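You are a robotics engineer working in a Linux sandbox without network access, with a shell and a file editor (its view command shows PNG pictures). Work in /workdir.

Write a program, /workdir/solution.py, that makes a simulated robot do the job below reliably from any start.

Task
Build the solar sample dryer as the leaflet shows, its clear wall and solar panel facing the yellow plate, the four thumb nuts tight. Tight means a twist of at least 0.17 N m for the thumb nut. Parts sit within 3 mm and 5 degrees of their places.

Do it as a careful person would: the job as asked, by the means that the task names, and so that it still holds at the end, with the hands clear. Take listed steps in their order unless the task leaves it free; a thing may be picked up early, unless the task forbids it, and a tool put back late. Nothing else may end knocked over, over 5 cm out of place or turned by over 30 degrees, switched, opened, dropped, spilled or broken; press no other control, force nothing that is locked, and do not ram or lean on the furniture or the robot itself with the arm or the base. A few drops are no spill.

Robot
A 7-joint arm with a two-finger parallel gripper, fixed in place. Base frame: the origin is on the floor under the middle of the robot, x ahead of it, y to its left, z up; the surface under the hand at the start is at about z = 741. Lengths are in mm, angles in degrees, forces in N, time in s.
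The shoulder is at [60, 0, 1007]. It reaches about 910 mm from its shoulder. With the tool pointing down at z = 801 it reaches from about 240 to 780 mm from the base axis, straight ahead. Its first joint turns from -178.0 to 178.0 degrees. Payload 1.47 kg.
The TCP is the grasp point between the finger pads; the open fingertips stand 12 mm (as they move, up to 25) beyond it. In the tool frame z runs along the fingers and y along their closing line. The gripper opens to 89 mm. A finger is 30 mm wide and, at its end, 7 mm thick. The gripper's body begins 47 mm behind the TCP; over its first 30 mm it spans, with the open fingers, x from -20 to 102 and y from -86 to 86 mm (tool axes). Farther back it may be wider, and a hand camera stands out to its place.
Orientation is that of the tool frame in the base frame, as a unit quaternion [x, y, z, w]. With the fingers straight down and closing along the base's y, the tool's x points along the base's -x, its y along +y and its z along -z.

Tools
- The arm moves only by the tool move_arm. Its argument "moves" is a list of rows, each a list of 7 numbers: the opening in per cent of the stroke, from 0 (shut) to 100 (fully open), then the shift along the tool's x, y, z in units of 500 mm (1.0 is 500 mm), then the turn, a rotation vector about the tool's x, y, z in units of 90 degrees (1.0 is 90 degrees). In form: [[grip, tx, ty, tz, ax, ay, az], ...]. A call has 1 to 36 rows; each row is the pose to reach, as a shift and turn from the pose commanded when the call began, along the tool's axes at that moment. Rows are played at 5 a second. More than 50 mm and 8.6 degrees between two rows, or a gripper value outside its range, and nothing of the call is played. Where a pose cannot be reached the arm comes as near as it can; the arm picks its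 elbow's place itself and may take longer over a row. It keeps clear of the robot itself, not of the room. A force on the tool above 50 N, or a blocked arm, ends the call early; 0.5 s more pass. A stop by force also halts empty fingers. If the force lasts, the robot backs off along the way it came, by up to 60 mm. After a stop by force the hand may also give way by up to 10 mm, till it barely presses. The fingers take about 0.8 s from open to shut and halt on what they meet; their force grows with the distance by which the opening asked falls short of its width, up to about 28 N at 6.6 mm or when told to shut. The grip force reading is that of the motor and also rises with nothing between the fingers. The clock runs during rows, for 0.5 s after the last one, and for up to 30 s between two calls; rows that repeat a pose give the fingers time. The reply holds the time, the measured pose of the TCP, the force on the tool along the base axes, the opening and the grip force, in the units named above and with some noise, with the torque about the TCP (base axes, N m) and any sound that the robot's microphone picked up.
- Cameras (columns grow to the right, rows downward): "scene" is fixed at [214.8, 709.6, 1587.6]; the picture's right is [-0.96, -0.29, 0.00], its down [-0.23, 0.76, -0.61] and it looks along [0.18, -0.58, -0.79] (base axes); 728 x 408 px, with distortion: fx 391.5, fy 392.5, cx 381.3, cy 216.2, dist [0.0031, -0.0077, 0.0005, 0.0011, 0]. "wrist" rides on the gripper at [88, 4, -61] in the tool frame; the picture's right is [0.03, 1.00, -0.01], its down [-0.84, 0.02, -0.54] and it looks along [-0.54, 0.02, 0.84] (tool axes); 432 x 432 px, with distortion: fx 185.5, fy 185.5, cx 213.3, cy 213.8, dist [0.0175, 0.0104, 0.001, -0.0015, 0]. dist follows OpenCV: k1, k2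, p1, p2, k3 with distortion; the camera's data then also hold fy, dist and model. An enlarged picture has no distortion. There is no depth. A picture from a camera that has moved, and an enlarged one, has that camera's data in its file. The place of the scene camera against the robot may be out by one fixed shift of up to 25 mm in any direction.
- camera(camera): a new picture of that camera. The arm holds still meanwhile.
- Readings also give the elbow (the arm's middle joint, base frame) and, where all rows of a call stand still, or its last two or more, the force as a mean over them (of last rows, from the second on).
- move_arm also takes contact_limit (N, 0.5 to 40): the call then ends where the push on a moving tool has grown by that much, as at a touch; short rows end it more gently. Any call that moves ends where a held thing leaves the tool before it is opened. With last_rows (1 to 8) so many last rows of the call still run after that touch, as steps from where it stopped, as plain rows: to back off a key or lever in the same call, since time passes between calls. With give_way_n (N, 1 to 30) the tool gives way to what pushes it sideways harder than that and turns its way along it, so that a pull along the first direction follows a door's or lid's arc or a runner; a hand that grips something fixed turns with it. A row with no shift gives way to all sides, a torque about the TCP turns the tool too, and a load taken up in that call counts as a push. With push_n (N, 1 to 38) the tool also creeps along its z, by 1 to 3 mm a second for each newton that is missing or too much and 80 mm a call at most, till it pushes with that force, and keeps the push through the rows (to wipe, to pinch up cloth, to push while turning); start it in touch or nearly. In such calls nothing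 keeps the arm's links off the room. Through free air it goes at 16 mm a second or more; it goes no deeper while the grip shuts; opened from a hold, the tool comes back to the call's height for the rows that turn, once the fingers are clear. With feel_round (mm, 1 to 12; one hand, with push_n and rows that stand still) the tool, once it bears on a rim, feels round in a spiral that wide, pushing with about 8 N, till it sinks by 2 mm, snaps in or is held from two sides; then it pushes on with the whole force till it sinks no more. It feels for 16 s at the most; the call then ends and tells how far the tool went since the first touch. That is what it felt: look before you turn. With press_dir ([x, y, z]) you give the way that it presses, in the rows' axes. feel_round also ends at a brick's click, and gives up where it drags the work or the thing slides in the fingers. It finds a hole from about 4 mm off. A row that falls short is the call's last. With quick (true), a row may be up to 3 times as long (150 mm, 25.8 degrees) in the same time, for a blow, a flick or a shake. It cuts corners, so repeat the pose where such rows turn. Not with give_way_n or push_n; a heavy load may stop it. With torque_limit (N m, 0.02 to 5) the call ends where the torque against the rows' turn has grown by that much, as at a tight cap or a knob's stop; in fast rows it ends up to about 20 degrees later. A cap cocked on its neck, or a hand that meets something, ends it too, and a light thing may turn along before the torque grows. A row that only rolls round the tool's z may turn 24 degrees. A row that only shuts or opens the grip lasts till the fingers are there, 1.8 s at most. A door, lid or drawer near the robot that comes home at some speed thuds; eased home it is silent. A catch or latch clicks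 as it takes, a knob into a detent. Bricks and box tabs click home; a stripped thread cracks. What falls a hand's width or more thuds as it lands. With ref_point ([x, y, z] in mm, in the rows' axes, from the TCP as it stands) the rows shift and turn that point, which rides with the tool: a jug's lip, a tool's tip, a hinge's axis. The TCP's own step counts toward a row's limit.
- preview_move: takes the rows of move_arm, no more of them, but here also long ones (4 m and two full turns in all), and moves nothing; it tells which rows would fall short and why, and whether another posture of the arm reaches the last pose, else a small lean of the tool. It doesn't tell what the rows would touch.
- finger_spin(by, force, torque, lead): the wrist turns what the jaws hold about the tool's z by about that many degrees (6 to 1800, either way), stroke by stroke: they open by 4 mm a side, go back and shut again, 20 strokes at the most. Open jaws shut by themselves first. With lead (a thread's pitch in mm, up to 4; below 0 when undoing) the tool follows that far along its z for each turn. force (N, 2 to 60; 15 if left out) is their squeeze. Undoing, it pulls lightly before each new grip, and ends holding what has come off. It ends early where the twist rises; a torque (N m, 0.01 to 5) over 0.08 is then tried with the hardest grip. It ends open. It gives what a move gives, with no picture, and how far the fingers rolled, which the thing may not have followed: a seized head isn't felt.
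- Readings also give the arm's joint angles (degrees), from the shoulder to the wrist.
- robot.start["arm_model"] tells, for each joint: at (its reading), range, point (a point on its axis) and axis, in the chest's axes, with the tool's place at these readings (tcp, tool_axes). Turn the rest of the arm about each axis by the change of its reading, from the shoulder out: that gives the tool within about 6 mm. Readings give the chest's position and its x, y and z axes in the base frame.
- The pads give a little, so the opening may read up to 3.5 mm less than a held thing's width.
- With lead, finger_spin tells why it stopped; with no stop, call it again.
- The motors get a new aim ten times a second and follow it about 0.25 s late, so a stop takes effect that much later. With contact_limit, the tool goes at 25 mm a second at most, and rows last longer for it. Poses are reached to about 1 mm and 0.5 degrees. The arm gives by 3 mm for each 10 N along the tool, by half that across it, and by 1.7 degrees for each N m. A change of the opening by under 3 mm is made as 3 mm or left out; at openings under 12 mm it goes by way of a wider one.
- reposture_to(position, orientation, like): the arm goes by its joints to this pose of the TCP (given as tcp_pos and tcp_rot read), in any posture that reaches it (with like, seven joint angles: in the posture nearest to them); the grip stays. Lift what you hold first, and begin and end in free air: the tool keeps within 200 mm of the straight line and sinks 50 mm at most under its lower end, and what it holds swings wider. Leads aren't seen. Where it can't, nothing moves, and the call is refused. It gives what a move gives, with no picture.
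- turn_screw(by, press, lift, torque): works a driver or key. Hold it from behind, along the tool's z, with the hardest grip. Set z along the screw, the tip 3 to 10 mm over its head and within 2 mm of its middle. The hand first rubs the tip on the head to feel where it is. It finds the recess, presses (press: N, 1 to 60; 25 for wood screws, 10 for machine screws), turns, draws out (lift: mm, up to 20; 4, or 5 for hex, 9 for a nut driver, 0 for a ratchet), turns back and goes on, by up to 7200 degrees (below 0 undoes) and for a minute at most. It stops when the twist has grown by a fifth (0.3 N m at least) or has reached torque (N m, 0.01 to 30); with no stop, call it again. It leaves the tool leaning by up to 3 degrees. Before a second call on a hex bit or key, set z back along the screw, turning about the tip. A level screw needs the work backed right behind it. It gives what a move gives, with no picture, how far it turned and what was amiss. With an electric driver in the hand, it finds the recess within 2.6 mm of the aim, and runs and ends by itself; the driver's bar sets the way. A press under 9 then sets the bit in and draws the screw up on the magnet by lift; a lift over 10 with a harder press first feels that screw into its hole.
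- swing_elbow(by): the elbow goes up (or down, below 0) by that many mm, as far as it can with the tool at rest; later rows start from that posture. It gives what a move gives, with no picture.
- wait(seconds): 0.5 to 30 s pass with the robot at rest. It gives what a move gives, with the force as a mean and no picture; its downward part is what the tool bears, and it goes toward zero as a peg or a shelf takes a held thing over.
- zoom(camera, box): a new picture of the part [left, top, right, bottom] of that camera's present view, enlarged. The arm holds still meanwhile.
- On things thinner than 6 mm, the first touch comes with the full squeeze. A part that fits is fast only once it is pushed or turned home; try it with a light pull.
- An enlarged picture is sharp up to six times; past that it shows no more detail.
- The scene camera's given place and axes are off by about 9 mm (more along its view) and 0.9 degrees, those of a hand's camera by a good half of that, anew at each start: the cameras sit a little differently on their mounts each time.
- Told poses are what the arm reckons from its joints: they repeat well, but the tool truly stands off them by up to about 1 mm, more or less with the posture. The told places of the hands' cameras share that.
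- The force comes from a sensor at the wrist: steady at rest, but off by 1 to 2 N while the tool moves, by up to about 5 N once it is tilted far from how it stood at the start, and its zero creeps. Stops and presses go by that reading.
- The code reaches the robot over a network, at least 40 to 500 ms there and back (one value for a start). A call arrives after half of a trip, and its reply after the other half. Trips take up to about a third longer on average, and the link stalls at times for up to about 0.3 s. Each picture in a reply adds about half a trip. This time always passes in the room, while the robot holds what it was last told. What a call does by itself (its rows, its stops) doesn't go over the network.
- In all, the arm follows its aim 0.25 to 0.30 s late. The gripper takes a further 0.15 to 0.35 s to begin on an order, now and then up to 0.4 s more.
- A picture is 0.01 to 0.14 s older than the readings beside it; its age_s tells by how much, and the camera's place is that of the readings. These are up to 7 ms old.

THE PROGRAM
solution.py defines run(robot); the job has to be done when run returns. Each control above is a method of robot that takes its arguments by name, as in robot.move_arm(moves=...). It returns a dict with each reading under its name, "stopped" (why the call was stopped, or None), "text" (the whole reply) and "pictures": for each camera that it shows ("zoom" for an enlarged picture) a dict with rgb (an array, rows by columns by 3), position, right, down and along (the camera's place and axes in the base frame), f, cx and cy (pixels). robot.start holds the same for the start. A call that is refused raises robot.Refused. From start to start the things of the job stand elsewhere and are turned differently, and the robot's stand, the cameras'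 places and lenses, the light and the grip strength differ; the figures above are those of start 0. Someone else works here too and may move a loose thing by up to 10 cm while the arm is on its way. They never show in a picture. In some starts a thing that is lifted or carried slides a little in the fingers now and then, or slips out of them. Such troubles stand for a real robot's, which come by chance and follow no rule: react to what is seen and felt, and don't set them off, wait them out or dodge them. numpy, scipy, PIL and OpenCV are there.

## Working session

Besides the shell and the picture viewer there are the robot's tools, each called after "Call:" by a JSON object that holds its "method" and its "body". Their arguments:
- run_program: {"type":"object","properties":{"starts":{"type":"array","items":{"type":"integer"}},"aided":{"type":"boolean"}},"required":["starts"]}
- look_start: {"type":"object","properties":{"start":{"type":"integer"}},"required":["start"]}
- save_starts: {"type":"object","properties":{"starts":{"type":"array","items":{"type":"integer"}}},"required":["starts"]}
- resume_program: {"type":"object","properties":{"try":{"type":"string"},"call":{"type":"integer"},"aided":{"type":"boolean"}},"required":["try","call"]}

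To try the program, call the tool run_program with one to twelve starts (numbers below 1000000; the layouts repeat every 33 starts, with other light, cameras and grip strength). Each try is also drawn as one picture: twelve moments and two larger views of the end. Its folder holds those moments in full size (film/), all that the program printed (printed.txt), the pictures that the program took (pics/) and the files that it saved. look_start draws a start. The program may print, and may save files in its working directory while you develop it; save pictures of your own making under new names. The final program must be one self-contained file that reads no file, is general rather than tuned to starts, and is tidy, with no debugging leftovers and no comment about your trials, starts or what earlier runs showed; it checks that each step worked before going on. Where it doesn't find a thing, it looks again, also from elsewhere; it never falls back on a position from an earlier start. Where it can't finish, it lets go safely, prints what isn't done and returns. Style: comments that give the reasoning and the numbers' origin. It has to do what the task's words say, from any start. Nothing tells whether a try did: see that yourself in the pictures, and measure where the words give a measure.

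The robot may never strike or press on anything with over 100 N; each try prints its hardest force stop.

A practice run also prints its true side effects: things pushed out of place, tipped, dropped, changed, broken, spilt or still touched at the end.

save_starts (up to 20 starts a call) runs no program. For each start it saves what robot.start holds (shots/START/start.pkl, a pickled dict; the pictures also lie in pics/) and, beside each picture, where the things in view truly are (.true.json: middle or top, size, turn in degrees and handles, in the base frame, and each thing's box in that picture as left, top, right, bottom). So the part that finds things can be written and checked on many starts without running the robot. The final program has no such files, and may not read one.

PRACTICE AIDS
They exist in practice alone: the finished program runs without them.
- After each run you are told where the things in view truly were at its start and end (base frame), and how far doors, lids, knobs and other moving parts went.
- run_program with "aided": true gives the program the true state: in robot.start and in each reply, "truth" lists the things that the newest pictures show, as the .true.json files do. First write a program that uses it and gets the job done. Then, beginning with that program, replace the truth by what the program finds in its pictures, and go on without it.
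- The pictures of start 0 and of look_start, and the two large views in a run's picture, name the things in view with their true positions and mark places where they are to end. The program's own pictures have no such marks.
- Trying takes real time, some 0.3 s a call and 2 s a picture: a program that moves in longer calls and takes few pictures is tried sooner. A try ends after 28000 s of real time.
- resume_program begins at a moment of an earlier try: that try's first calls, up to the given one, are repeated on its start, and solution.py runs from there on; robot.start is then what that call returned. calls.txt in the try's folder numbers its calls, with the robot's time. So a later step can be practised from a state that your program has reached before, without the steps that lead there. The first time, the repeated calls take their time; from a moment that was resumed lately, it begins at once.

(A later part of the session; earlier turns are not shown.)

```bash
cd /workdir && grep -E "SABOT|TROUBLE|Stopped|built|Trying" runs/035_start*/printed.txt | cut -c1-220
```

```text
runs/035_start53/printed.txt: 216.9 SABOTAGE post 51 85
runs/035_start53/printed.txt: 219.4 TROUBLE the post slipped out
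runs/035_start53/printed.txt:Trying again, as the post slipped out.
runs/035_start53/printed.txt: 300.0 SABOTAGE post 10 70
runs/035_start53/printed.txt: 302.6 TROUBLE the post slipped out
runs/035_start53/printed.txt:Trying again, as the post slipped out.
runs/035_start53/printed.txt:The dryer is built and its four nuts are tight.
runs/035_start54/printed.txt: 232.8 SABOTAGE post 33 44
runs/035_start54/printed.txt: 235.4 TROUBLE the post slipped out
runs/035_start54/printed.txt:Trying again, as the post slipped out.
runs/035_start54/printed.txt: 396.7 SABOTAGE black wall 94 99
runs/035_start54/printed.txt: 399.2 TROUBLE the black wall slipped out
runs/035_start54/printed.txt:Trying again, as the black wall slipped out.
runs/035_start54/printed.txt: 736.3 TROUBLE the fingers met something
runs/035_start54/printed.txt:Trying again, as the fingers met something.
runs/035_start54/printed.txt: 767.3 TROUBLE the fingers met something
runs/035_start54/printed.txt:Trying again, as the fingers met something.
runs/035_start54/printed.txt:Stopped, as the fingers met something. Not done: black wall, louvred wall, louvred wall, screen, screen, clear wall, roof, nut, nut, nut, nut, fan, mast, panel.
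runs/035_start55/printed.txt: 263.2 SABOTAGE post 60 94
runs/035_start55/printed.txt: 266.1 TROUBLE the post slipped out
runs/035_start55/printed.txt:Trying again, as the post slipped out.
runs/035_start55/printed.txt: 307.9 TROUBLE the post slipped out
runs/035_start55/printed.txt:Trying again, as the post slipped out.
runs/035_start55/printed.txt: 552.1 TROUBLE the louvred wall slipped out
runs/035_start55/printed.txt:Trying again, as the louvred wall slipped out.
runs/035_start55/printed.txt: 695.6 TROUBLE the louvred wall is not where it was seen
runs/035_start55/printed.txt:Trying again, as the louvred wall is not where it was seen.
runs/035_start55/printed.txt: 839.0 SABOTAGE screen 99 135
runs/035_start55/printed.txt: 841.7 TROUBLE the screen slipped out
runs/035_start55/printed.txt:Trying again, as the screen slipped out.
runs/035_start55/printed.txt:1600.5 SABOTAGE nut 41 51
runs/035_start55/printed.txt:1603.5 TROUBLE the nut slipped out
runs/035_start55/printed.txt:Trying again, as the nut slipped out.
runs/035_start55/printed.txt:2076.9 SABOTAGE panel 16 114
runs/035_start55/printed.txt:2080.0 TROUBLE the panel slipped out
runs/035_start55/printed.txt:Trying again, as the panel slipped out.
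runs/035_start55/printed.txt:2165.3 TROUBLE the panel is not where it was seen
runs/035_start55/printed.txt:Trying again, as the panel is not where it was seen.
runs/035_start55/printed.txt:2218.7 TROUBLE the fingers did not shut squarely on the panel
runs/035_start55/printed.txt:Trying again, as the fingers did not shut squarely on the panel.
runs/035_start55/printed.txt:2310.6 TROUBLE the panel is not where it was seen
runs/035_start55/printed.txt:Trying again, as the panel is not where it was seen.
runs/035_start55/printed.txt:The dryer is built and its four nuts are tight.
runs/035_start56/printed.txt: 318.8 SABOTAGE post 20 50
runs/035_start56/printed.txt: 321.7 TROUBLE the post slipped out
runs/035_start56/printed.txt:Trying again, as the post slipped out.
runs/035_start56/printed.txt: 445.1 SABOTAGE post 32 101
runs/035_start56/printed.txt: 448.0 TROUBLE the post slipped out
runs/035_start56/printed.txt:Trying again, as the post slipped out.
runs/035_start56/printed.txt: 487.1 TROUBLE the post slipped out
runs/035_start56/printed.txt:Trying again, as the post slipped out.
runs/035_start56/printed.txt: 721.6 TROUBLE the screen is not where it was seen
runs/035_start56/printed.txt:Trying again, as the screen is not where it was seen.
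runs/035_start56/printed.txt:1595.8 TROUBLE the nut slipped out
runs/035_start56/printed.txt:Trying again, as the nut slipped out.
runs/035_start56/printed.txt:The dryer is built and its four nuts are tight.
runs/035_start57/printed.txt:1598.5 SABOTAGE mast 82 108
runs/035_start57/printed.txt:1601.5 TROUBLE the mast slipped out
runs/035_start57/printed.txt:Trying again, as the mast slipped out.
runs/035_start57/printed.txt:The dryer is built and its four nuts are tight.
runs/035_start58/printed.txt: 479.4 TROUBLE the louvred wall slipped out
runs/035_start58/printed.txt:Trying again, as the louvred wall slipped out.
runs/035_start58/printed.txt:The dryer is built and its four nuts are tight.
runs/035_start59/printed.txt: 214.9 SABOTAGE post 24 50
runs/035_start59/printed.txt: 217.6 TROUBLE the post slipped out
runs/035_start59/printed.txt:Trying again, as the post slipped out.
runs/035_start59/printed.txt: 610.3 SABOTAGE clear wall 87 105
runs/035_start59/printed.txt: 613.0 TROUBLE the clear wall slipped out
runs/035_start59/printed.txt:Trying again, as the clear wall slipped out.
runs/035_start59/printed.txt:The dryer is built and its four nuts are tight.
runs/035_start60/printed.txt: 398.1 SABOTAGE louvred wall 27 73
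runs/035_start60/printed.txt: 400.7 TROUBLE the louvred wall slipped out
runs/035_start60/printed.txt:Trying again, as the louvred wall slipped out.
runs/035_start60/printed.txt:The dryer is built and its four nuts are tight.
runs/035_start61/printed.txt: 239.2 SABOTAGE post 2 57
runs/035_start61/printed.txt: 242.1 TROUBLE the post slipped out
runs/035_start61/printed.txt:Trying again, as the post slipped out.
runs/035_start61/printed.txt: 646.7 SABOTAGE clear wall 86 106
runs/035_start61/printed.txt: 649.4 TROUBLE the clear wall slipped out
runs/035_start61/printed.txt:Trying again, as the clear wall slipped out.
runs/035_start61/printed.txt: 683.3 TROUBLE the clear wall is not where it was seen
runs/035_start61/printed.txt:Trying again, as the clear wall is not where it was seen.
runs/035_start61/printed.txt: 783.7 TROUBLE the fingers did not shut squarely on the clear wall
runs/035_start61/printed.txt:Trying again, as the fingers did not shut squarely on the clear wall.
runs/035_start61/printed.txt:1082.9 SABOTAGE nut 41 48
runs/035_start61/printed.txt:1085.6 TROUBLE the nut slipped out
runs/035_start61/printed.txt:Trying again, as the nut slipped out.
runs/035_start61/printed.txt:1169.7 TROUBLE the fingers met something
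runs/035_start61/printed.txt:Trying again, as the fingers met something.
runs/035_start61/printed.txt:1842.7 SABOTAGE fan 43 71
runs/035_start61/printed.txt:1845.2 TROUBLE the fan slipped out
runs/035_start61/printed.txt:Trying again, as the fan slipped out.
runs/035_start61/printed.txt:1888.9 TROUBLE the fan lies the other way round
runs/035_start61/printed.txt:Trying again, as the fan lies the other way round.
runs/035_start61/printed.txt:The dryer is built and its four nuts are tight.
runs/035_start62/printed.txt:1364.8 SABOTAGE nut 26 44
runs/035_start62/printed.txt:1367.8 TROUBLE the nut slipped out
runs/035_start62/printed.txt:Trying again, as the nut slipped out.
runs/035_start62/printed.txt:1777.1 SABOTAGE mast 24 103
runs/035_start62/printed.txt:1780.1 TROUBLE the mast slipped out
runs/035_start62/printed.txt:Trying again, as the mast slipped out.
runs/035_start62/printed.txt:The dryer is built and its four nuts are tight.
runs/035_start63/printed.txt:The dryer is built and its four nuts are tight.
runs/035_start64/printed.txt:1817.0 TROUBLE the fan is not where it was seen
runs/035_start64/printed.txt:Trying again, as the fan is not where it was seen.
runs/035_start64/printed.txt:1952.6 SABOTAGE panel 17 130
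runs/035_start64/printed.txt:1955.9 TROUBLE the panel slipped out
runs/035_start64/printed.txt:Trying again, as the panel slipped out.
runs/035_start64/printed.txt:2143.6 TROUBLE the panel is not where it was seen
runs/035_start64/printed.txt:Trying again, as the panel is not where it was seen.
runs/035_start64/printed.txt:The dryer is built and its four nuts are tight.
```

```bash
cd /workdir && wc -l src/* && ls runs | tail -15 && ls bak
```

```text
   126 src/a_base.py
   162 src/b_shape.py
   185 src/c_models.py
   287 src/d_view.py
   165 src/e_arm.py
   154 src/f_world.py
   323 src/g_find.py
   329 src/h_plan.py
   232 src/i_look.py
   429 src/j_job.py
  2392 total
033_start30
033_start31
034_start150
035_start53
035_start54
035_start55
035_start56
035_start57
035_start58
035_start59
035_start60
035_start61
035_start62
035_start63
035_start64
final_v1.py
src_ctx8
```

```bash
cd /workdir && cat tools/lg.sh; tools/lg.sh 035 54 380 1300 170 | head -120; ls runs/035_start54 | head -100
```

```text
#!/bin/bash
# lg.sh run start from to : compact log lines between two sim times
awk -v a=$3 -v b=$4 '$1+0>=a && $1+0<=b && $1 ~ /^[0-9.]+$/' runs/$1_start$2/printed.txt | sed -E 's/np.float64//g; s/array//g; s/ +/ /g; s/\[ /[/g; s/ \]/]/g; s/[(),]//g; s/-?0\. /0 /g; s/\. / /g; s/\.\]/]/g; s/; the commanded pose is now the measured one//' | cut -c1-${5:-170}
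 381.0 look black wall [-0.9 0.4 0.8 0.6 -0.2 0.1] [0.55]
 383.0 look black wall [2.3 0.6 -1.9 0.1 -0.4 -0.1] [0.63 0.79]
 388.1 width 4.0 3.81 [0.55 -0.36 0.14]
 396.7 SABOTAGE black wall 94 99
 399.2 TROUBLE the black wall slipped out
 410.0 keep 3 round
 410.0 found black wall [[514 175 758] 91 [0.55 5.7]]
 431.5 look black wall [-0.1 -1.9 -0.3 -1.4 0.1 0.1] [0.62]
 433.4 look black wall [0.2 0.1 -0.1 0 0 -0] [0.6 0.57]
 442.0 shoved black wall [1 0.5 1.2] None
 444.6 reposture [-3.5 18.1 27.3 110.6 -9.6 55 86.2]
 458.7 keep 4 round
 458.7 found black wall [[488 164 758] 90 [0.54 5.64]]
 475.7 look black wall [0.6 -0.9 0.2 0 -0.1 -0] [0.8]
 477.6 look black wall [-0.2 0 0 0 0 -0] [0.81 0.68]
 486.2 shoved black wall [0.3 -0.1 -0.1] stopped in row 4: the force on the tool changed by as much as was asked; the commanded pose now lies on the row's line as far alo
 500.6 keep 5 round
 500.6 found black wall [[485 182 758] 90 [0.48 5.53]]
 500.6 wall tones [130.0 65.0]
 526.4 look black wall [-0.7 -0.4 0.1 0 0.2 -0] [0.63]
 528.4 look black wall [0 -0.1 0 0 0 0] [0.63 0.95]
 536.7 shoved black wall [0.6 -0.6 -0.3] None
 549.2 keep 6 round
 549.2 found black wall [[463 209 758] 90 [0.57 5.63]]
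 549.2 wall tones [123.0 63.0]
 574.9 look black wall [0.2 -0.6 -0.6 0 0 0] [0.8]
 577.0 look black wall [-0.1 -0.5 0.1 -1.3 -0.1 -0.1] [0.78 0.65]
 585.7 shoved black wall [0.4 0 -0.5] None
 599.3 keep 7 round
 599.3 found black wall [[478 182 758] 90 [0.48 5.58]]
 599.3 wall tones [115.0 60.0]
 626.7 look black wall [0.1 -0.4 -2 -0.1 0 -0] [0.76]
 628.9 look black wall [0 -0.4 0 0 0 0] [0.74 0.7]
 637.7 shoved black wall [0.5 -0.5 -0.3] None
 652.0 keep 8 round
 652.0 found black wall [[470 219 758] 90 [0.59 5.63]]
 652.0 wall tones [129.0 65.0]
 683.8 look black wall [-0.1 -0.1 0.9 0.1 -0.2 0] [0.65]
 685.8 look black wall [0.3 -0.2 -0.1 0 0 -0] [0.61 0.66]
 694.5 shoved black wall [0.1 -0.7 -0.5] None
 707.0 keep 9 round
 707.0 found black wall [[493 192 758] 90 [0.51 5.45]]
 707.0 wall tones [122.0 63.0]
 723.8 look black wall [-1.2 -0.3 -0.2 0 0.2 -0] [0.62]
 726.0 look black wall [0 -0.1 0.1 0 0 0] [0.62 0.89]
 735.2 met [0.07 0.24 -14.55 0.03 0.22 -0.16] [0.5 -1 0.2] stopped in row 3: the force on the tool changed by as much as was asked; the commanded pose now lies on the row
 736.3 met [0.16 0.59 -14.45 0.02 0.58 -0.16] [0.6 -0.8 -0.2] stopped in row 1: the force on the tool changed by as much as was asked; the commanded pose now lies on the 
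 736.3 TROUBLE the fingers met something
 748.3 keep 10 round
 755.7 look black wall [3.5 -0.5 -0.3 0 0.1 -0] [0.67]
 757.6 look black wall [0 -0.1 0 0 0 0] [0.67 0.93]
 766.3 met [0.13 -0.24 -14.84 0.08 0.12 0.12] [0.5 -0.8 0.2] stopped in row 2: the force on the tool changed by as much as was asked; the commanded pose now lies on the r
 767.3 met [0.25 0.68 -15.04 0.08 0.12 0.12] [0.6 -0.8 0.5] stopped in row 1: the force on the tool changed by as much as was asked; the commanded pose now lies on the ro
 767.3 TROUBLE the fingers met something
 779.5 keep 11 round
 787.0 look black wall [-0.5 -0.1 -0.8 0 0.1 -0] [0.61]
 789.0 look black wall [-0.6 -0.4 0.2 0 0 0] [0.55 0.65]
 796.9 shoved black wall [0.8 -0.8 -0.4] None
 809.2 keep 12 round
 809.2 found black wall [[484 226 758] 90 [0.58 5.53]]
 809.2 wall tones [126.0 63.0]
 829.3 look black wall [1.2 -0.8 0 0 0.2 0] [0.71]
 831.3 look black wall [0 -0.4 0 0 0 -0] [0.71 0.65]
 840.6 shoved black wall [0.7 -0.6 -0.2] None
 852.8 keep 13 round
 852.8 found black wall [[495 230 759] 90 [0.54 5.57]]
 852.8 wall tones [127.0 60.0]
 873.6 look black wall [0.2 -0.3 -0.4 0 0.2 -0] [0.74]
 875.7 look black wall [-0.1 -0.2 0 0 0 0] [0.74 0.64]
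 885.1 shoved black wall [0.7 -0.7 -0.5] None
 898.2 keep 14 round
 898.2 found black wall [[463 241 758] 90 [0.56 5.45]]
 898.2 wall tones [125.0 63.0]
 918.0 look black wall [-0.4 -0.2 0.7 0 0.4 0] [0.64]
 919.9 look black wall [0.4 -0.1 -0.1 0 0 0] [0.58 0.6]
 928.7 shoved black wall [0.7 -0.5 -0.6] None
 941.1 keep 15 round
 941.1 found black wall [[485 213 759] 90 [0.53 5.66]]
 941.1 wall tones [126.0 63.0]
 959.1 look black wall [-0.3 -0.2 -0.6 0 0.3 -0] [0.69]
 961.2 look black wall [-0.1 -0.1 0 0 0 -0] [0.7 0.67]
 973.0 shoved black wall [1 -0.8 -0.2] None
 985.9 keep 16 round
 985.9 found black wall [[455 226 759] 93 [0.58 5.43]]
 985.9 wall tones [119.0 61.0]
1019.3 look screen [0.4 -0.3 0 0 0 0] [0.71]
1021.5 look screen [0 -0.1 0 0 0 0] [0.71 0.73]
1032.0 shoved screen [0.9 -0.6 -0.2] None
1045.4 keep 17 round
1045.4 found screen [[318 379 753] 0 [0.73 5.97]]
1045.4 wall tones [128.0 60.0]
1068.3 look black wall [0.4 0.3 -0.5 0 -0.1 0] [0.66]
1070.4 look black wall [-0.2 -0.3 0 0 0 0] [0.65 0.7]
1079.2 shoved black wall [0.6 -0.1 -0.5] None
1092.2 keep 18 round
1092.2 found black wall [[486 213 759] 90 [0.49 5.72]]
1092.2 wall tones [128.0 65.0]
1108.6 look black wall [-0.3 -0.3 0 0 0.3 -0] [0.73]
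1110.5 look black wall [0 -0.1 -0.1 0 0.1 -0] [0.73 0.67]
1121.4 shoved black wall [2.2 0.7 2] None
1134.2 keep 19 round
1134.2 found black wall [[478 215 759] 90 [0.53 5.56]]
1134.2 wall tones [119.0 60.0]
1149.2 look black wall [0.1 -0.2 0.6 0 0.4 0] [0.7]
1151.1 look black wall [-0.1 -0.2 0 0 0 0] [0.7 0.6]
1159.2 shoved black wall [-1 0.6 0.2] stopped in row 6: the force on the tool changed by as much as was asked; the commanded pose now lies on the row's line as far along 
1172.1 keep 20 round
1172.1 found black wall [[504 195 759] 88 [0.41 5.21]]
1172.1 wall tones [133.0 60.0]
1199.1 look black wall [1.9 -1.5 0.5 -1.9 0 -0.8] [0.59]
1201.0 look black wall [-0.1 0.1 0 -0.8 0.1 -0.2] [0.59 0.4]
1208.1 shoved black wall [1.6 0.8 1.5] stopped in row 3: the force on the tool changed by as much as was asked; the commanded pose now lies on the row's line as far along
1214.6 true up [1.9 0.22]
1215.3 trued [0.32 0.34]
1222.7 keep 21 round
1222.7 found black wall [[503 197 759] 90 [0.43 5.39]]
1222.7 wall tones [129.0 62.0]
1244.5 look black wall [0.9 -0.6 0 0 0.2 -0] [0.55]
1246.4 look black wall [-0.1 0 0.2 0 0 0] [0.55 0.62]
1254.7 shoved black wall [2 -0.2 1.9] None
calls.txt
checkpoints.pkl
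d001_pick_post.jpg
d002_over_post.jpg
d003_over_post.jpg
d004_sits_post.jpg
d005_sits_post.jpg
d006_pick_post.jpg
d007_round.jpg
d008_round.jpg
d009_pick_post.jpg
d010_over_post.jpg
d011_over_post.jpg
d012_sits_post.jpg
d013_sits_post.jpg
d014_pick_post.jpg
d015_over_post.jpg
d016_over_post.jpg
d017_sits_post.jpg
d018_sits_post.jpg
d019_pick_post.jpg
d020_over_post.jpg
d021_over_post.jpg
d022_sits_post.jpg
d023_sits_post.jpg
d024_pick_black_wall.jpg
d025_round.jpg
d026_round.jpg
d027_pick_black_wall.jpg
d028_round.jpg
d029_round.jpg
d030_pick_black_wall.jpg
d031_round.jpg
d032_round.jpg
d033_pick_black_wall.jpg
d034_round.jpg
d035_round.jpg
d036_pick_black_wall.jpg
d037_round.jpg
d038_round.jpg
d039_pick_black_wall.jpg
d040_round.jpg
d041_round.jpg
d042_pick_black_wall.jpg
d043_round.jpg
d044_round.jpg
d045_pick_black_wall.jpg
d046_round.jpg
d047_round.jpg
d048_pick_black_wall.jpg
d049_round.jpg
d050_round.jpg
d051_pick_black_wall.jpg
d052_round.jpg
d053_round.jpg
d054_pick_black_wall.jpg
d055_round.jpg
d056_round.jpg
d057_pick_black_wall.jpg
d058_round.jpg
d059_round.jpg
d060_pick_black_wall.jpg
d061_round.jpg
d062_round.jpg
d063_pick_black_wall.jpg
d064_round.jpg
d065_round.jpg
d066_pick_screen.jpg
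d067_round.jpg
d068_round.jpg
d069_pick_black_wall.jpg
d070_round.jpg
d071_round.jpg
d072_pick_black_wall.jpg
d073_round.jpg
d074_round.jpg
d075_pick_black_wall.jpg
d076_round.jpg
d077_round.jpg
d078_pick_black_wall.jpg
d079_round.jpg
d080_round.jpg
d081_pick_black_wall.jpg
film
film.png
k01_survey.pkl
k02_round.pkl
k03_round.pkl
k04_round.pkl
k05_round.pkl
k06_round.pkl
k07_round.pkl
k08_round.pkl
k09_round.pkl
k10_round.pkl
k11_round.pkl
k12_round.pkl
k13_round.pkl
k14_round.pkl
k15_round.pkl
```

```bash
cd /workdir && cat src/h_plan.py
```

```text
# ---------------------------------------------------------------------------------------------
# Planning: which grasp takes a part to its seat, by way of which stops to grip it anew, and
# which shove helps where no grasp will do
# ---------------------------------------------------------------------------------------------

class Grasp:
    """A tool pose in a part's axes. In `frame`, it closes across `width` along y, leans about
    that line, and has the pads' lowest point at `floor`."""

    def __init__(self, frame, width, floor, lean, cost=0):
        cos, sin = np.cos(np.radians(lean)), abs(np.sin(np.radians(lean)))
        # The point 10 mm behind the tips lies over the origin. The pads' corners have a radius of 4 mm.
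        height = floor + 4 + 6 * cos + 11 * sin
        self.tool = frame @ pointing_down([0, 0, height], 0, lean) @ shift(z=10 - fingertip(width))
        self.width, self.cost = width, cost


# Down on the bench, the camera lets the hand lean by 35 degrees to one side and the cable box by
# 55 to the other: just enough for a quarter turn.
LEANS = (0, 10, -10, 20, -20, 28, -28, 35, -35, 45, -45, 55, -55)


def grasps_of(name, scale):
    over, flat, across = turn(y=90), turn(x=90), turn(z=90)
    end = (SHORT_WALL if name == "louvred wall" else LONG_WALL) / 2
    sites = {  # frame, width, floor, cost; the part's symmetries give the rest
        "post": [(shift(), 23.9, 67, 0), (shift(z=76) @ over, 23.9, -10, 1),
                 (shift(z=90) @ over, 23.9, -3, 2), (shift(z=52) @ over, 23.9, -3, 2)],
        "wall": [(shift(), 3.9, 60, 0), (shift(end - 35), 3.9, 48, 1), (shift(end - 10), 3.9, 68, 2),
                 (shift(0, 0, 44) @ over, 3.9, end - 24, 2),
                 *[(shift(x, 0, 44) @ flat, WALL_HEIGHT, floor, cost)  # by its edges
                   for x in (0, end - 35, end - 12) for floor, cost in ((-7, 3), (-1.9, 4))]],
        "screen": [(shift(), 11.8, 12, 0), (across, 39.6, 12, 1),  # by its handle
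                   (shift(77) @ across, 7.9, 14, 3), (shift(77, 0, 32) @ across @ over, 7.9, 30, 4),
                   (shift(y=48), 5.8, 4.5, 4)],  # by an end plate or a rail
        "roof": [(across, 52.2, 7.5, 0), (shift(), 52.2, 7.5, 2),  # by the fan's frame
                 (shift(y=MAST_Y), 20.9, 7.5, 4), (shift(y=MAST_Y) @ across, 20.9, 7.5, 4)],
        "nut": [(shift(), 24.4, 3.5, 0), (shift(z=16) @ over, 24.4, -10, 1),
                (shift(z=-3) @ over, 24.4, -15, 1), *[(shift(z=z) @ over, 24.4, -10, 4) for z in (-5, 21)]],
        "fan": [(shift(), 43.8, 16, 0),  # above the rim of the frame that it goes into
                (shift(z=19) @ over, 43.8, -2, 1), (shift(z=9) @ over, 43.8, -2, 1)],
        "mast": [(shift(), 12, 48, 0), (shift(z=62) @ over, 12, -5, 1), (shift(z=42) @ over, 12, -5, 2)],
        "panel": [(PANEL_FACE, 55.9, -13, 0), *[(PANEL_FACE @ shift(x), 55.9, -8, 2) for x in (-38, 0, 38)],
                  # Tipped, it has an edge on the bench, which a finger can only reach at a slant.
                  *[(PANEL_FACE @ shift(x, 0, -3) @ turn(x=30), 51.4, -14.5, 5) for x in (-28, 28)],
                  (PANEL_FACE @ shift(z=-3) @ turn(x=-90), 6, 13, 3),  # by its faces
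                  (shift(z=8) @ across @ turn(y=-135), 19, -10, 3)],  # by its socket
    }[name.split()[-1]]
    return [Grasp(scaled(frame, scale) @ turn(z=yaw), width * scale, floor * scale, lean, cost)
            for frame, width, floor, cost in sites for yaw in (0, 180) for lean in LEANS]


# Where a part may be set down: its pose in the axes of a host (or of the world, with no host),
# and the heights above that pose at which it may meet a rim on the way down.
Place = namedtuple("Place", "host pose rims")
# tool: the grasp's pose on the part as it lies now. openings: to take it, and to let it go.
Carry = namedtuple("Carry", "tool width openings setback place")
# The thing goes through `poses`, touched from the side `back` of one of `points` (both in its own axes).
Shove = namedtuple("Shove", "thing poses points back cost path setback", defaults=(None, 0))


def effort(poses, rise):
    """What it costs to work at these tool poses, and to rise from them; infinite out of reach."""
    lean = angle_between(poses[..., :3, 2], -UP)
    costs, steep = np.full(lean.shape, np.inf), lean < 73
    worst = np.maximum(strain(poses[steep]), strain(raised(poses[steep], rise)))
    roll = posture(poses[steep])[0][6]
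    costs[steep] = np.where(worst < 0.97, worst**2 + (lean[steep] / 35)**2 + (roll / 200)**2, np.inf)
    return costs


class Planner:
    CARRY = 3.0  # the cost of each further pick, on the scale of effort()
    WRIST = Body([box(110, 110, 110)])

    def __init__(self, world, cameras):
        self.world, self.cameras, self.hands = world, cameras, {}
        self.tried = []  # the tool poses at which this step's picks and shoves began
        # What lies between the things' feet is known to be bench.
        feet = np.concatenate([thing.skin for thing in world.things])
        self.ground = cv2.convexHull(feet[np.abs(feet[:, 2] - world.bench) < 8, :2].astype(np.float32))

    def hand(self, opening):
        if opening not in self.hands:
            self.hands[opening] = Body(self.cameras.hand(opening))
        return self.hands[opening]

    def inland(self, point):
        return cv2.pointPolygonTest(self.ground, (float(point[0]), float(point[1])), True)

    def where(self, place):
        return self.world.named(place.host)[0].pose @ place.pose if place.host else place.pose

    def crowding(self, pose, opening, things):
        """What it costs that the hand has little room. The fingertips may come down to a floor."""
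        room = min(self.world.room(self.hand(opening), raised(pose, 3), things),
                   self.world.room(self.WRIST, shift(*posture(pose)[1]), things))
        return (3 / room)**2 if room > 1.5 else np.inf

    def tries(self, pose):
        return sum(max(gap(pose, other)) < 12 for other in self.tried)

    def setback(self, pose, opening):
        """How far back along the tool the hand has to come down to a pose, as the roof overhangs
        the walls; infinite if there is no way."""
        hand, dryer = self.hand(opening), self.world.dryer
        for back in (0, 25, 50, 75):
            above = withdrawn(pose @ shift(z=-back), 25)
            way = straight(pose, above, 13) + straight(above, raised(above, 100), 13)
            if all(self.world.room(hand, p, [dryer]) > (3 if back else 1) for p in way):
                return back
        return np.inf

    def opening_for(self, pose, width, part, things):
        """The cost of opening the fingers round a part, and how far they open: less where it is tight."""
        cost, opening = np.inf, width
        for play, risk in ((15, 0), (10, 0.7), (6, 2)):
            if risk < cost:
                option = min(width + play, STROKE)
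                cost, opening = min((cost, opening), (risk + self.crowding(pose, option, things), option))
        overhung = any(self.world.room(self.hand(opening), withdrawn(pose, distance), [part]) < -0.5
                       for distance in (12, 24, 36))
        return np.inf if overhung else cost, opening

    def grasps(self, thing):
        """The grasps that keep the thing clear of the hand's body, and their poses on each of its turns."""
        grasps = [g for g in grasps_of(thing.name, self.world.scale)
                  if distances(apply(inv(g.tool), thing.shape.skin), self.hand(STROKE).boxes[-6:]).min() > 4]
        return grasps, np.array([np.array(symmetries(thing.name, thing.shape)) @ g.tool for g in grasps])

    def rough_costs(self, grasps, poses, rise):
        """The costs (grasp, turn) of gripping at these poses, with only the bench in the way."""
        lows = np.array([(p[:, 2] @ self.hand(g.width).corners).min(1) for g, p in zip(grasps, poses)])
        costs, clear = np.full(lows.shape, np.inf), lows > self.world.bench - 1.5
        costs[clear] = effort(poses[clear], rise)
        return costs + np.array([[grasp.cost / 2] for grasp in grasps])

    def free_spots(self, thing):
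        """A few points of the bench, within easy reach, that have room for the thing."""
        spots = np.array([at_bearing(bearing, distance, self.world.bench)
                          for bearing in range(-80, 120, 4) for distance in range(400, 640, 30)])
        boxes = [b for other in self.world.besides(thing) for b in other.boxes]
        spare = np.minimum(distances(spots + 15 * UP, boxes), [2 * self.inland(spot) for spot in spots])
        away = np.linalg.norm(spots - thing.middle, axis=1)
        merit = np.minimum(spare - thing.shape.radius, 70) - 0.04 * away
        for _ in range(4):
            yield (spot := spots[merit.argmax()])
            merit[np.linalg.norm(spots - spot, axis=1) < 90] = -np.inf

    def bench_places(self, thing, lies):
        """Free places to set the thing down, lying in each of those ways."""
        shape, others = thing.shape, self.world.besides(thing)
        poses = [shift(*spot) @ turn(z=yaw) @ shift(*-apply(lie, shape.middle)[:2]) @ lie
                 for spot in self.free_spots(thing) for lie in lies for yaw in range(0, 360, 30)]
        return [Place(None, p, [0]) for p in poses if self.world.room(shape, raised(p, 8), others) > 7]

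    def rack_places(self, wall):
        """Free slots, in which a wall can stand as usual or on its end."""
        world, size, places = self.world, wall.shape.size, []
        on_end = shift(z=size[0] / 2) @ turn(y=90) @ shift(*-wall.shape.middle)
        for rack, (y, length) in itertools.product(world.named("rack"), RACK_SLOTS):
            slot = scaled(shift(0, y, RACK_FLOOR), world.scale)
            middle = apply(rack.pose @ slot, wall.shape.middle)
            if all(np.linalg.norm(other.middle - middle) > 20 for other in world.besides(wall)):
                places += [Place("rack", pose, [(RACK_TOP - RACK_FLOOR) * world.scale])
                           for pose in [slot @ on_end] + [slot] * int(length * world.scale > size[0])]
        return places

    def move_aside(self, thing, earlier):
        """A Carry to a free place, if the dryer would keep the hand from the thing once those
        earlier parts are built in."""
        later = copy.copy(self)
        later.world = copy.copy(self.world)
        block = Shape(self.world.scale, 20, [box(220, 180, (0, ROOF_TOP))])  # 5 mm to spare all round
        grown = Thing("base", block, self.world.dryer.pose)
        later.world.things = [other for other in self.world.things if other not in earlier] + [grown]
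        if distances(thing.skin, grown.boxes).min() > 80:
            return None
        places = later.bench_places(thing, [shift()])
        return self.route(thing, [], places) if places and not later.route(thing, [], places) else None

    def next_move(self, thing, seat):
        """What comes first on the thing's way to its seat: a Carry, a Shove or, failing both, None."""
        goals, shoves = [seat], self.shoves(thing)
        if thing.name == "panel" and thing.pose[2, 2] < -0.5:
            # It lies on its face. Stood on its edge, and 10 degrees beyond, it sinks onto its socket.
            goals = self.bench_places(thing, [lying(thing.shape, turn(x=100)[:3, 2])])
        if goals and (move := self.route(thing, shoves, goals)):
            return move
        spot = next(self.free_spots(thing))
        shoves.sort(key=lambda shove: np.linalg.norm(shove.poses[-1][:3, 3] - spot))
        return next(filter(None, map(self.stroke, shoves + self.shoves_of_neighbours(thing))), None)

    def route(self, thing, shoves, goals):
        """The first move on the cheapest way to one of the goals, or None if there is no way.

        Places are the nodes of a graph, and a grasp that works at two of them links them. Room for
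        the hand is slow to reckon, so it is checked only along the way that looks best so far.
        """
        others, turns = self.world.besides(thing), symmetries(thing.name, thing.shape)
        grasps, tools = self.grasps(thing)
        starts = [Place(None, pose, [0]) for pose in [thing.pose] + [shove.poses[-1] for shove in shoves]]
        places = starts + goals + self.bench_places(thing, rests(thing.name, thing.shape))
        places += self.rack_places(thing) if thing.name.endswith("wall") else []
        # Over the bench, a part may be let go a few millimetres early, if the fingers touch first.
        poses = [[self.where(place) for place in places],
                 [raised(self.where(place), 0 if place.host else 5) for place in places]]
        costs = np.array([[self.rough_costs(grasps, pose @ tools, place.rims[0] + 25)
                           for pose, place in zip(some, places)] for some in poses])
        costs[1, :len(starts)] = np.inf
        outset = np.r_[0, [shove.cost for shove in shoves], np.full(len(places) - len(starts), np.inf)]
        openings = {}  # of the uses that have been checked: (take or put, place, grasp, turn)
        while True:
            (take, put), total, came = costs.min(3), outset, []
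            for _ in range(4):  # at most so many carries
                held = total[:, None] + take
                arrived = held.min(0) + put + self.CARRY
                came.append((held.argmin(0), arrived.argmin(1)))
                total = np.minimum(outset, arrived.min(1))
            node, uses = len(starts) + total[len(starts):][:len(goals)].argmin(), []
            if total[node] == np.inf:
                return None
            while node >= len(starts):
                sources, by = came.pop()
                g = by[node]
                uses = [(k, n, g, costs[k, n, g].argmin()) for k, n in enumerate((sources[g], node))] + uses
                node = sources[g]
            unchecked = set(uses) - set(openings)
            for use in unchecked:
                k, n, g, s = use
                part, tool = Thing(thing.name, thing.shape, poses[k][n]), poses[k][n] @ tools[g, s]
                cost, openings[use] = self.opening_for(tool, grasps[g].width, part, others)
                if np.isfinite(cost) and (back := self.setback(tool, openings[use])):
                    cost += back / 10 if n < len(starts) else np.inf
                costs[use] += cost + 2 * self.tries(tool)**2
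            if unchecked:
                continue
            log("plan", thing.name, [(int(n), int(g), round(costs[k, n, g, s], 1), to_polar(poses[k][n] @ tools[g, s]).round()) for k, n, g, s in uses])  #DBG
            if node == 0:
                (_, _, g, first), (_, n, _, second) = uses[:2]
                place = places[n]._replace(pose=places[n].pose @ turns[second] @ inv(turns[first]))
                return Carry(tools[g, first], grasps[g].width, [openings[use] for use in uses[:2]],
                             self.setback(thing.pose @ tools[g, first], openings[uses[0]]), place)
            if shove := self.stroke(shoves[node - 1]):
                return shove
            outset[node] = np.inf

    def touch(self, thing, pose, point, orientation, back, clearance):
        """The shut hand's pose with its tips drawn back from a point of the thing, which lies at
        `pose`, until they are that clear of it."""
        hand = shift(*apply(pose, point)) @ orientation @ shift(z=-fingertip(0))
        fingers = apply(inv(pose) @ hand, self.fingers)
        length = 200.0
        while length > 0:
            free = distances(fingers + length * back, thing.shape.boxes).min() - clearance
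            if free <= 0.1:
                break
            length -= free
        return shift(*pose[:3, :3] @ back * length) @ hand

    def grazes(self, thing, point, orientation, back):
        """Whether the fingers would miss the thing if they came 2 mm higher or to the side."""
        up = thing.pose[2, :3]
        errors = 2 * np.array([0 * up, up, np.cross(up, back), np.cross(back, up)])
        hands = [self.touch(thing, thing.pose, point + error, orientation, back, 0) for error in errors]
        return any(gap(hands[0], hand)[0] > 8 for hand in hands)

    @cached_property
    def fingers(self):
        return skin(self.hand(0).boxes[:6], 4)

    def stroke(self, shove):
        """The shove with the easiest path of the shut fingertips that does it, or None."""
        thing, poses, back, others = shove.thing, shove.poses, shove.back, self.world.besides(shove.thing)
        bearing, way = bearing_of(thing.middle)[0], (poses[-1] - poses[0]) @ np.r_[shove.points[0], 1]
        turns = np.array([turn(z=side) @ turn(y=-lean) @ pointing_down([0, 0, 0], heading(way) - side + roll)
                          for lean in (0, 8, 15, 22, 30, 40, 50)
                          for side in bearing + np.arange(0, 360, 30 if lean else 360)
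                          for roll in range(0, 360, 90)])
        for point in shove.points:
            tips = [apply(pose, point + 25 * back) for pose in poses]
            efforts = np.max([effort(shift(*tip) @ turns @ shift(z=-fingertip(0)), 40) for tip in tips], 0)
            for k in np.argsort(efforts)[:np.isfinite(efforts).sum()]:
                path = [self.touch(thing, poses[0], point, turns[k], back, 5)]
                if self.tries(path[0]) > 1:
                    return None
                if (np.isfinite(effort(path[0], 40) + self.crowding(path[0], 0, self.world.things))
                        and not self.grazes(thing, point, turns[k], back)):
                    path += [self.touch(thing, pose, point, turns[k], back, -0.5) for pose in poses]
                    if all(np.isfinite(effort(pose, 0) + self.crowding(pose, 0, others)) for pose in path):
                        setback = max(self.setback(path[0], 0), self.setback(path[-1], 0))
                        if np.isfinite(setback):
                            return shove._replace(path=np.array(path), setback=setback)
        return None

    def shoves(self, thing):
        """The ways to slide or swing a thing that keep it on the bench and off the others."""
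        world, others, shoves = self.world, self.world.besides(thing), []
        long_side = max(thing.pose[:3, :3].T * thing.shape.size[:, None] * [1, 1, 0], key=np.linalg.norm)
        slides = [(np.r_[apply(turn(z=angle), distance * unit(long_side)), 0, 0, 0], 0, distance / 50)
                  for angle in range(0, 360, 30) for distance in (35, 80)]
        swings = [(np.r_[0, 0, 0, 0, 0, angle], lever, abs(angle) / 60)
                  for angle in (-60, -35, 35, 60) for lever in (-0.4, 0.4) if thing.shape.radius > 35]
        if thing.name == "panel" and thing.pose[2, 2] > 0.98:
            slides = []  # it would topple off its socket
        low, high = thing.skin[:, 2].min(), thing.skin[:, 2].max()
        levels = [low + 18] if not slides else np.arange(low + 1.2, high - 2, max(5, (high - low) / 5))
        for twist, lever, cost in slides + swings:
            poses = [about(thing.middle, from_twist(twist * k)) @ thing.pose for k in np.linspace(0, 1, 7)]
            rooms = [world.room(thing.shape, raised(pose, 4), others) for pose in poses]
            inland = self.inland(apply(poses[-1], thing.shape.middle))
            if min(rooms) > min(rooms[0], 3) - 1 and inland > min(self.inland(thing.middle) - 1, 20):
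                # A finger is wide enough to push 11 mm off its middle, which keeps the hand off the dryer.
                aside = unit(np.cross(UP, twist[:3]))
                aside *= 11 * np.sign(dot(aside, thing.middle - world.dryer.middle))
                points = apply(inv(thing.pose), [[*(thing.middle + lever * long_side + offset)[:2], z]
                                                 for offset in (0, aside) for z in levels])
                back = unit(points[0] - apply(inv(poses[0]) @ poses[1], points[0]))
                shoves.append(Shove(thing, poses, points, back, 2 * self.CARRY + cost))
        return shoves

    def shoves_of_neighbours(self, thing):
        """The slides that take a large loose neighbour away from a thing."""
        def apart(other, pose):
            return distances(thing.skin, placed(pose, other.shape.boxes)).min()

        return [shove for other in self.world.named("roof", "screen")
                if other is not thing and apart(other, other.pose) < 30 for shove in self.shoves(other)
                if apart(other, shove.poses[-1]) > apart(other, other.pose) + 20]
```

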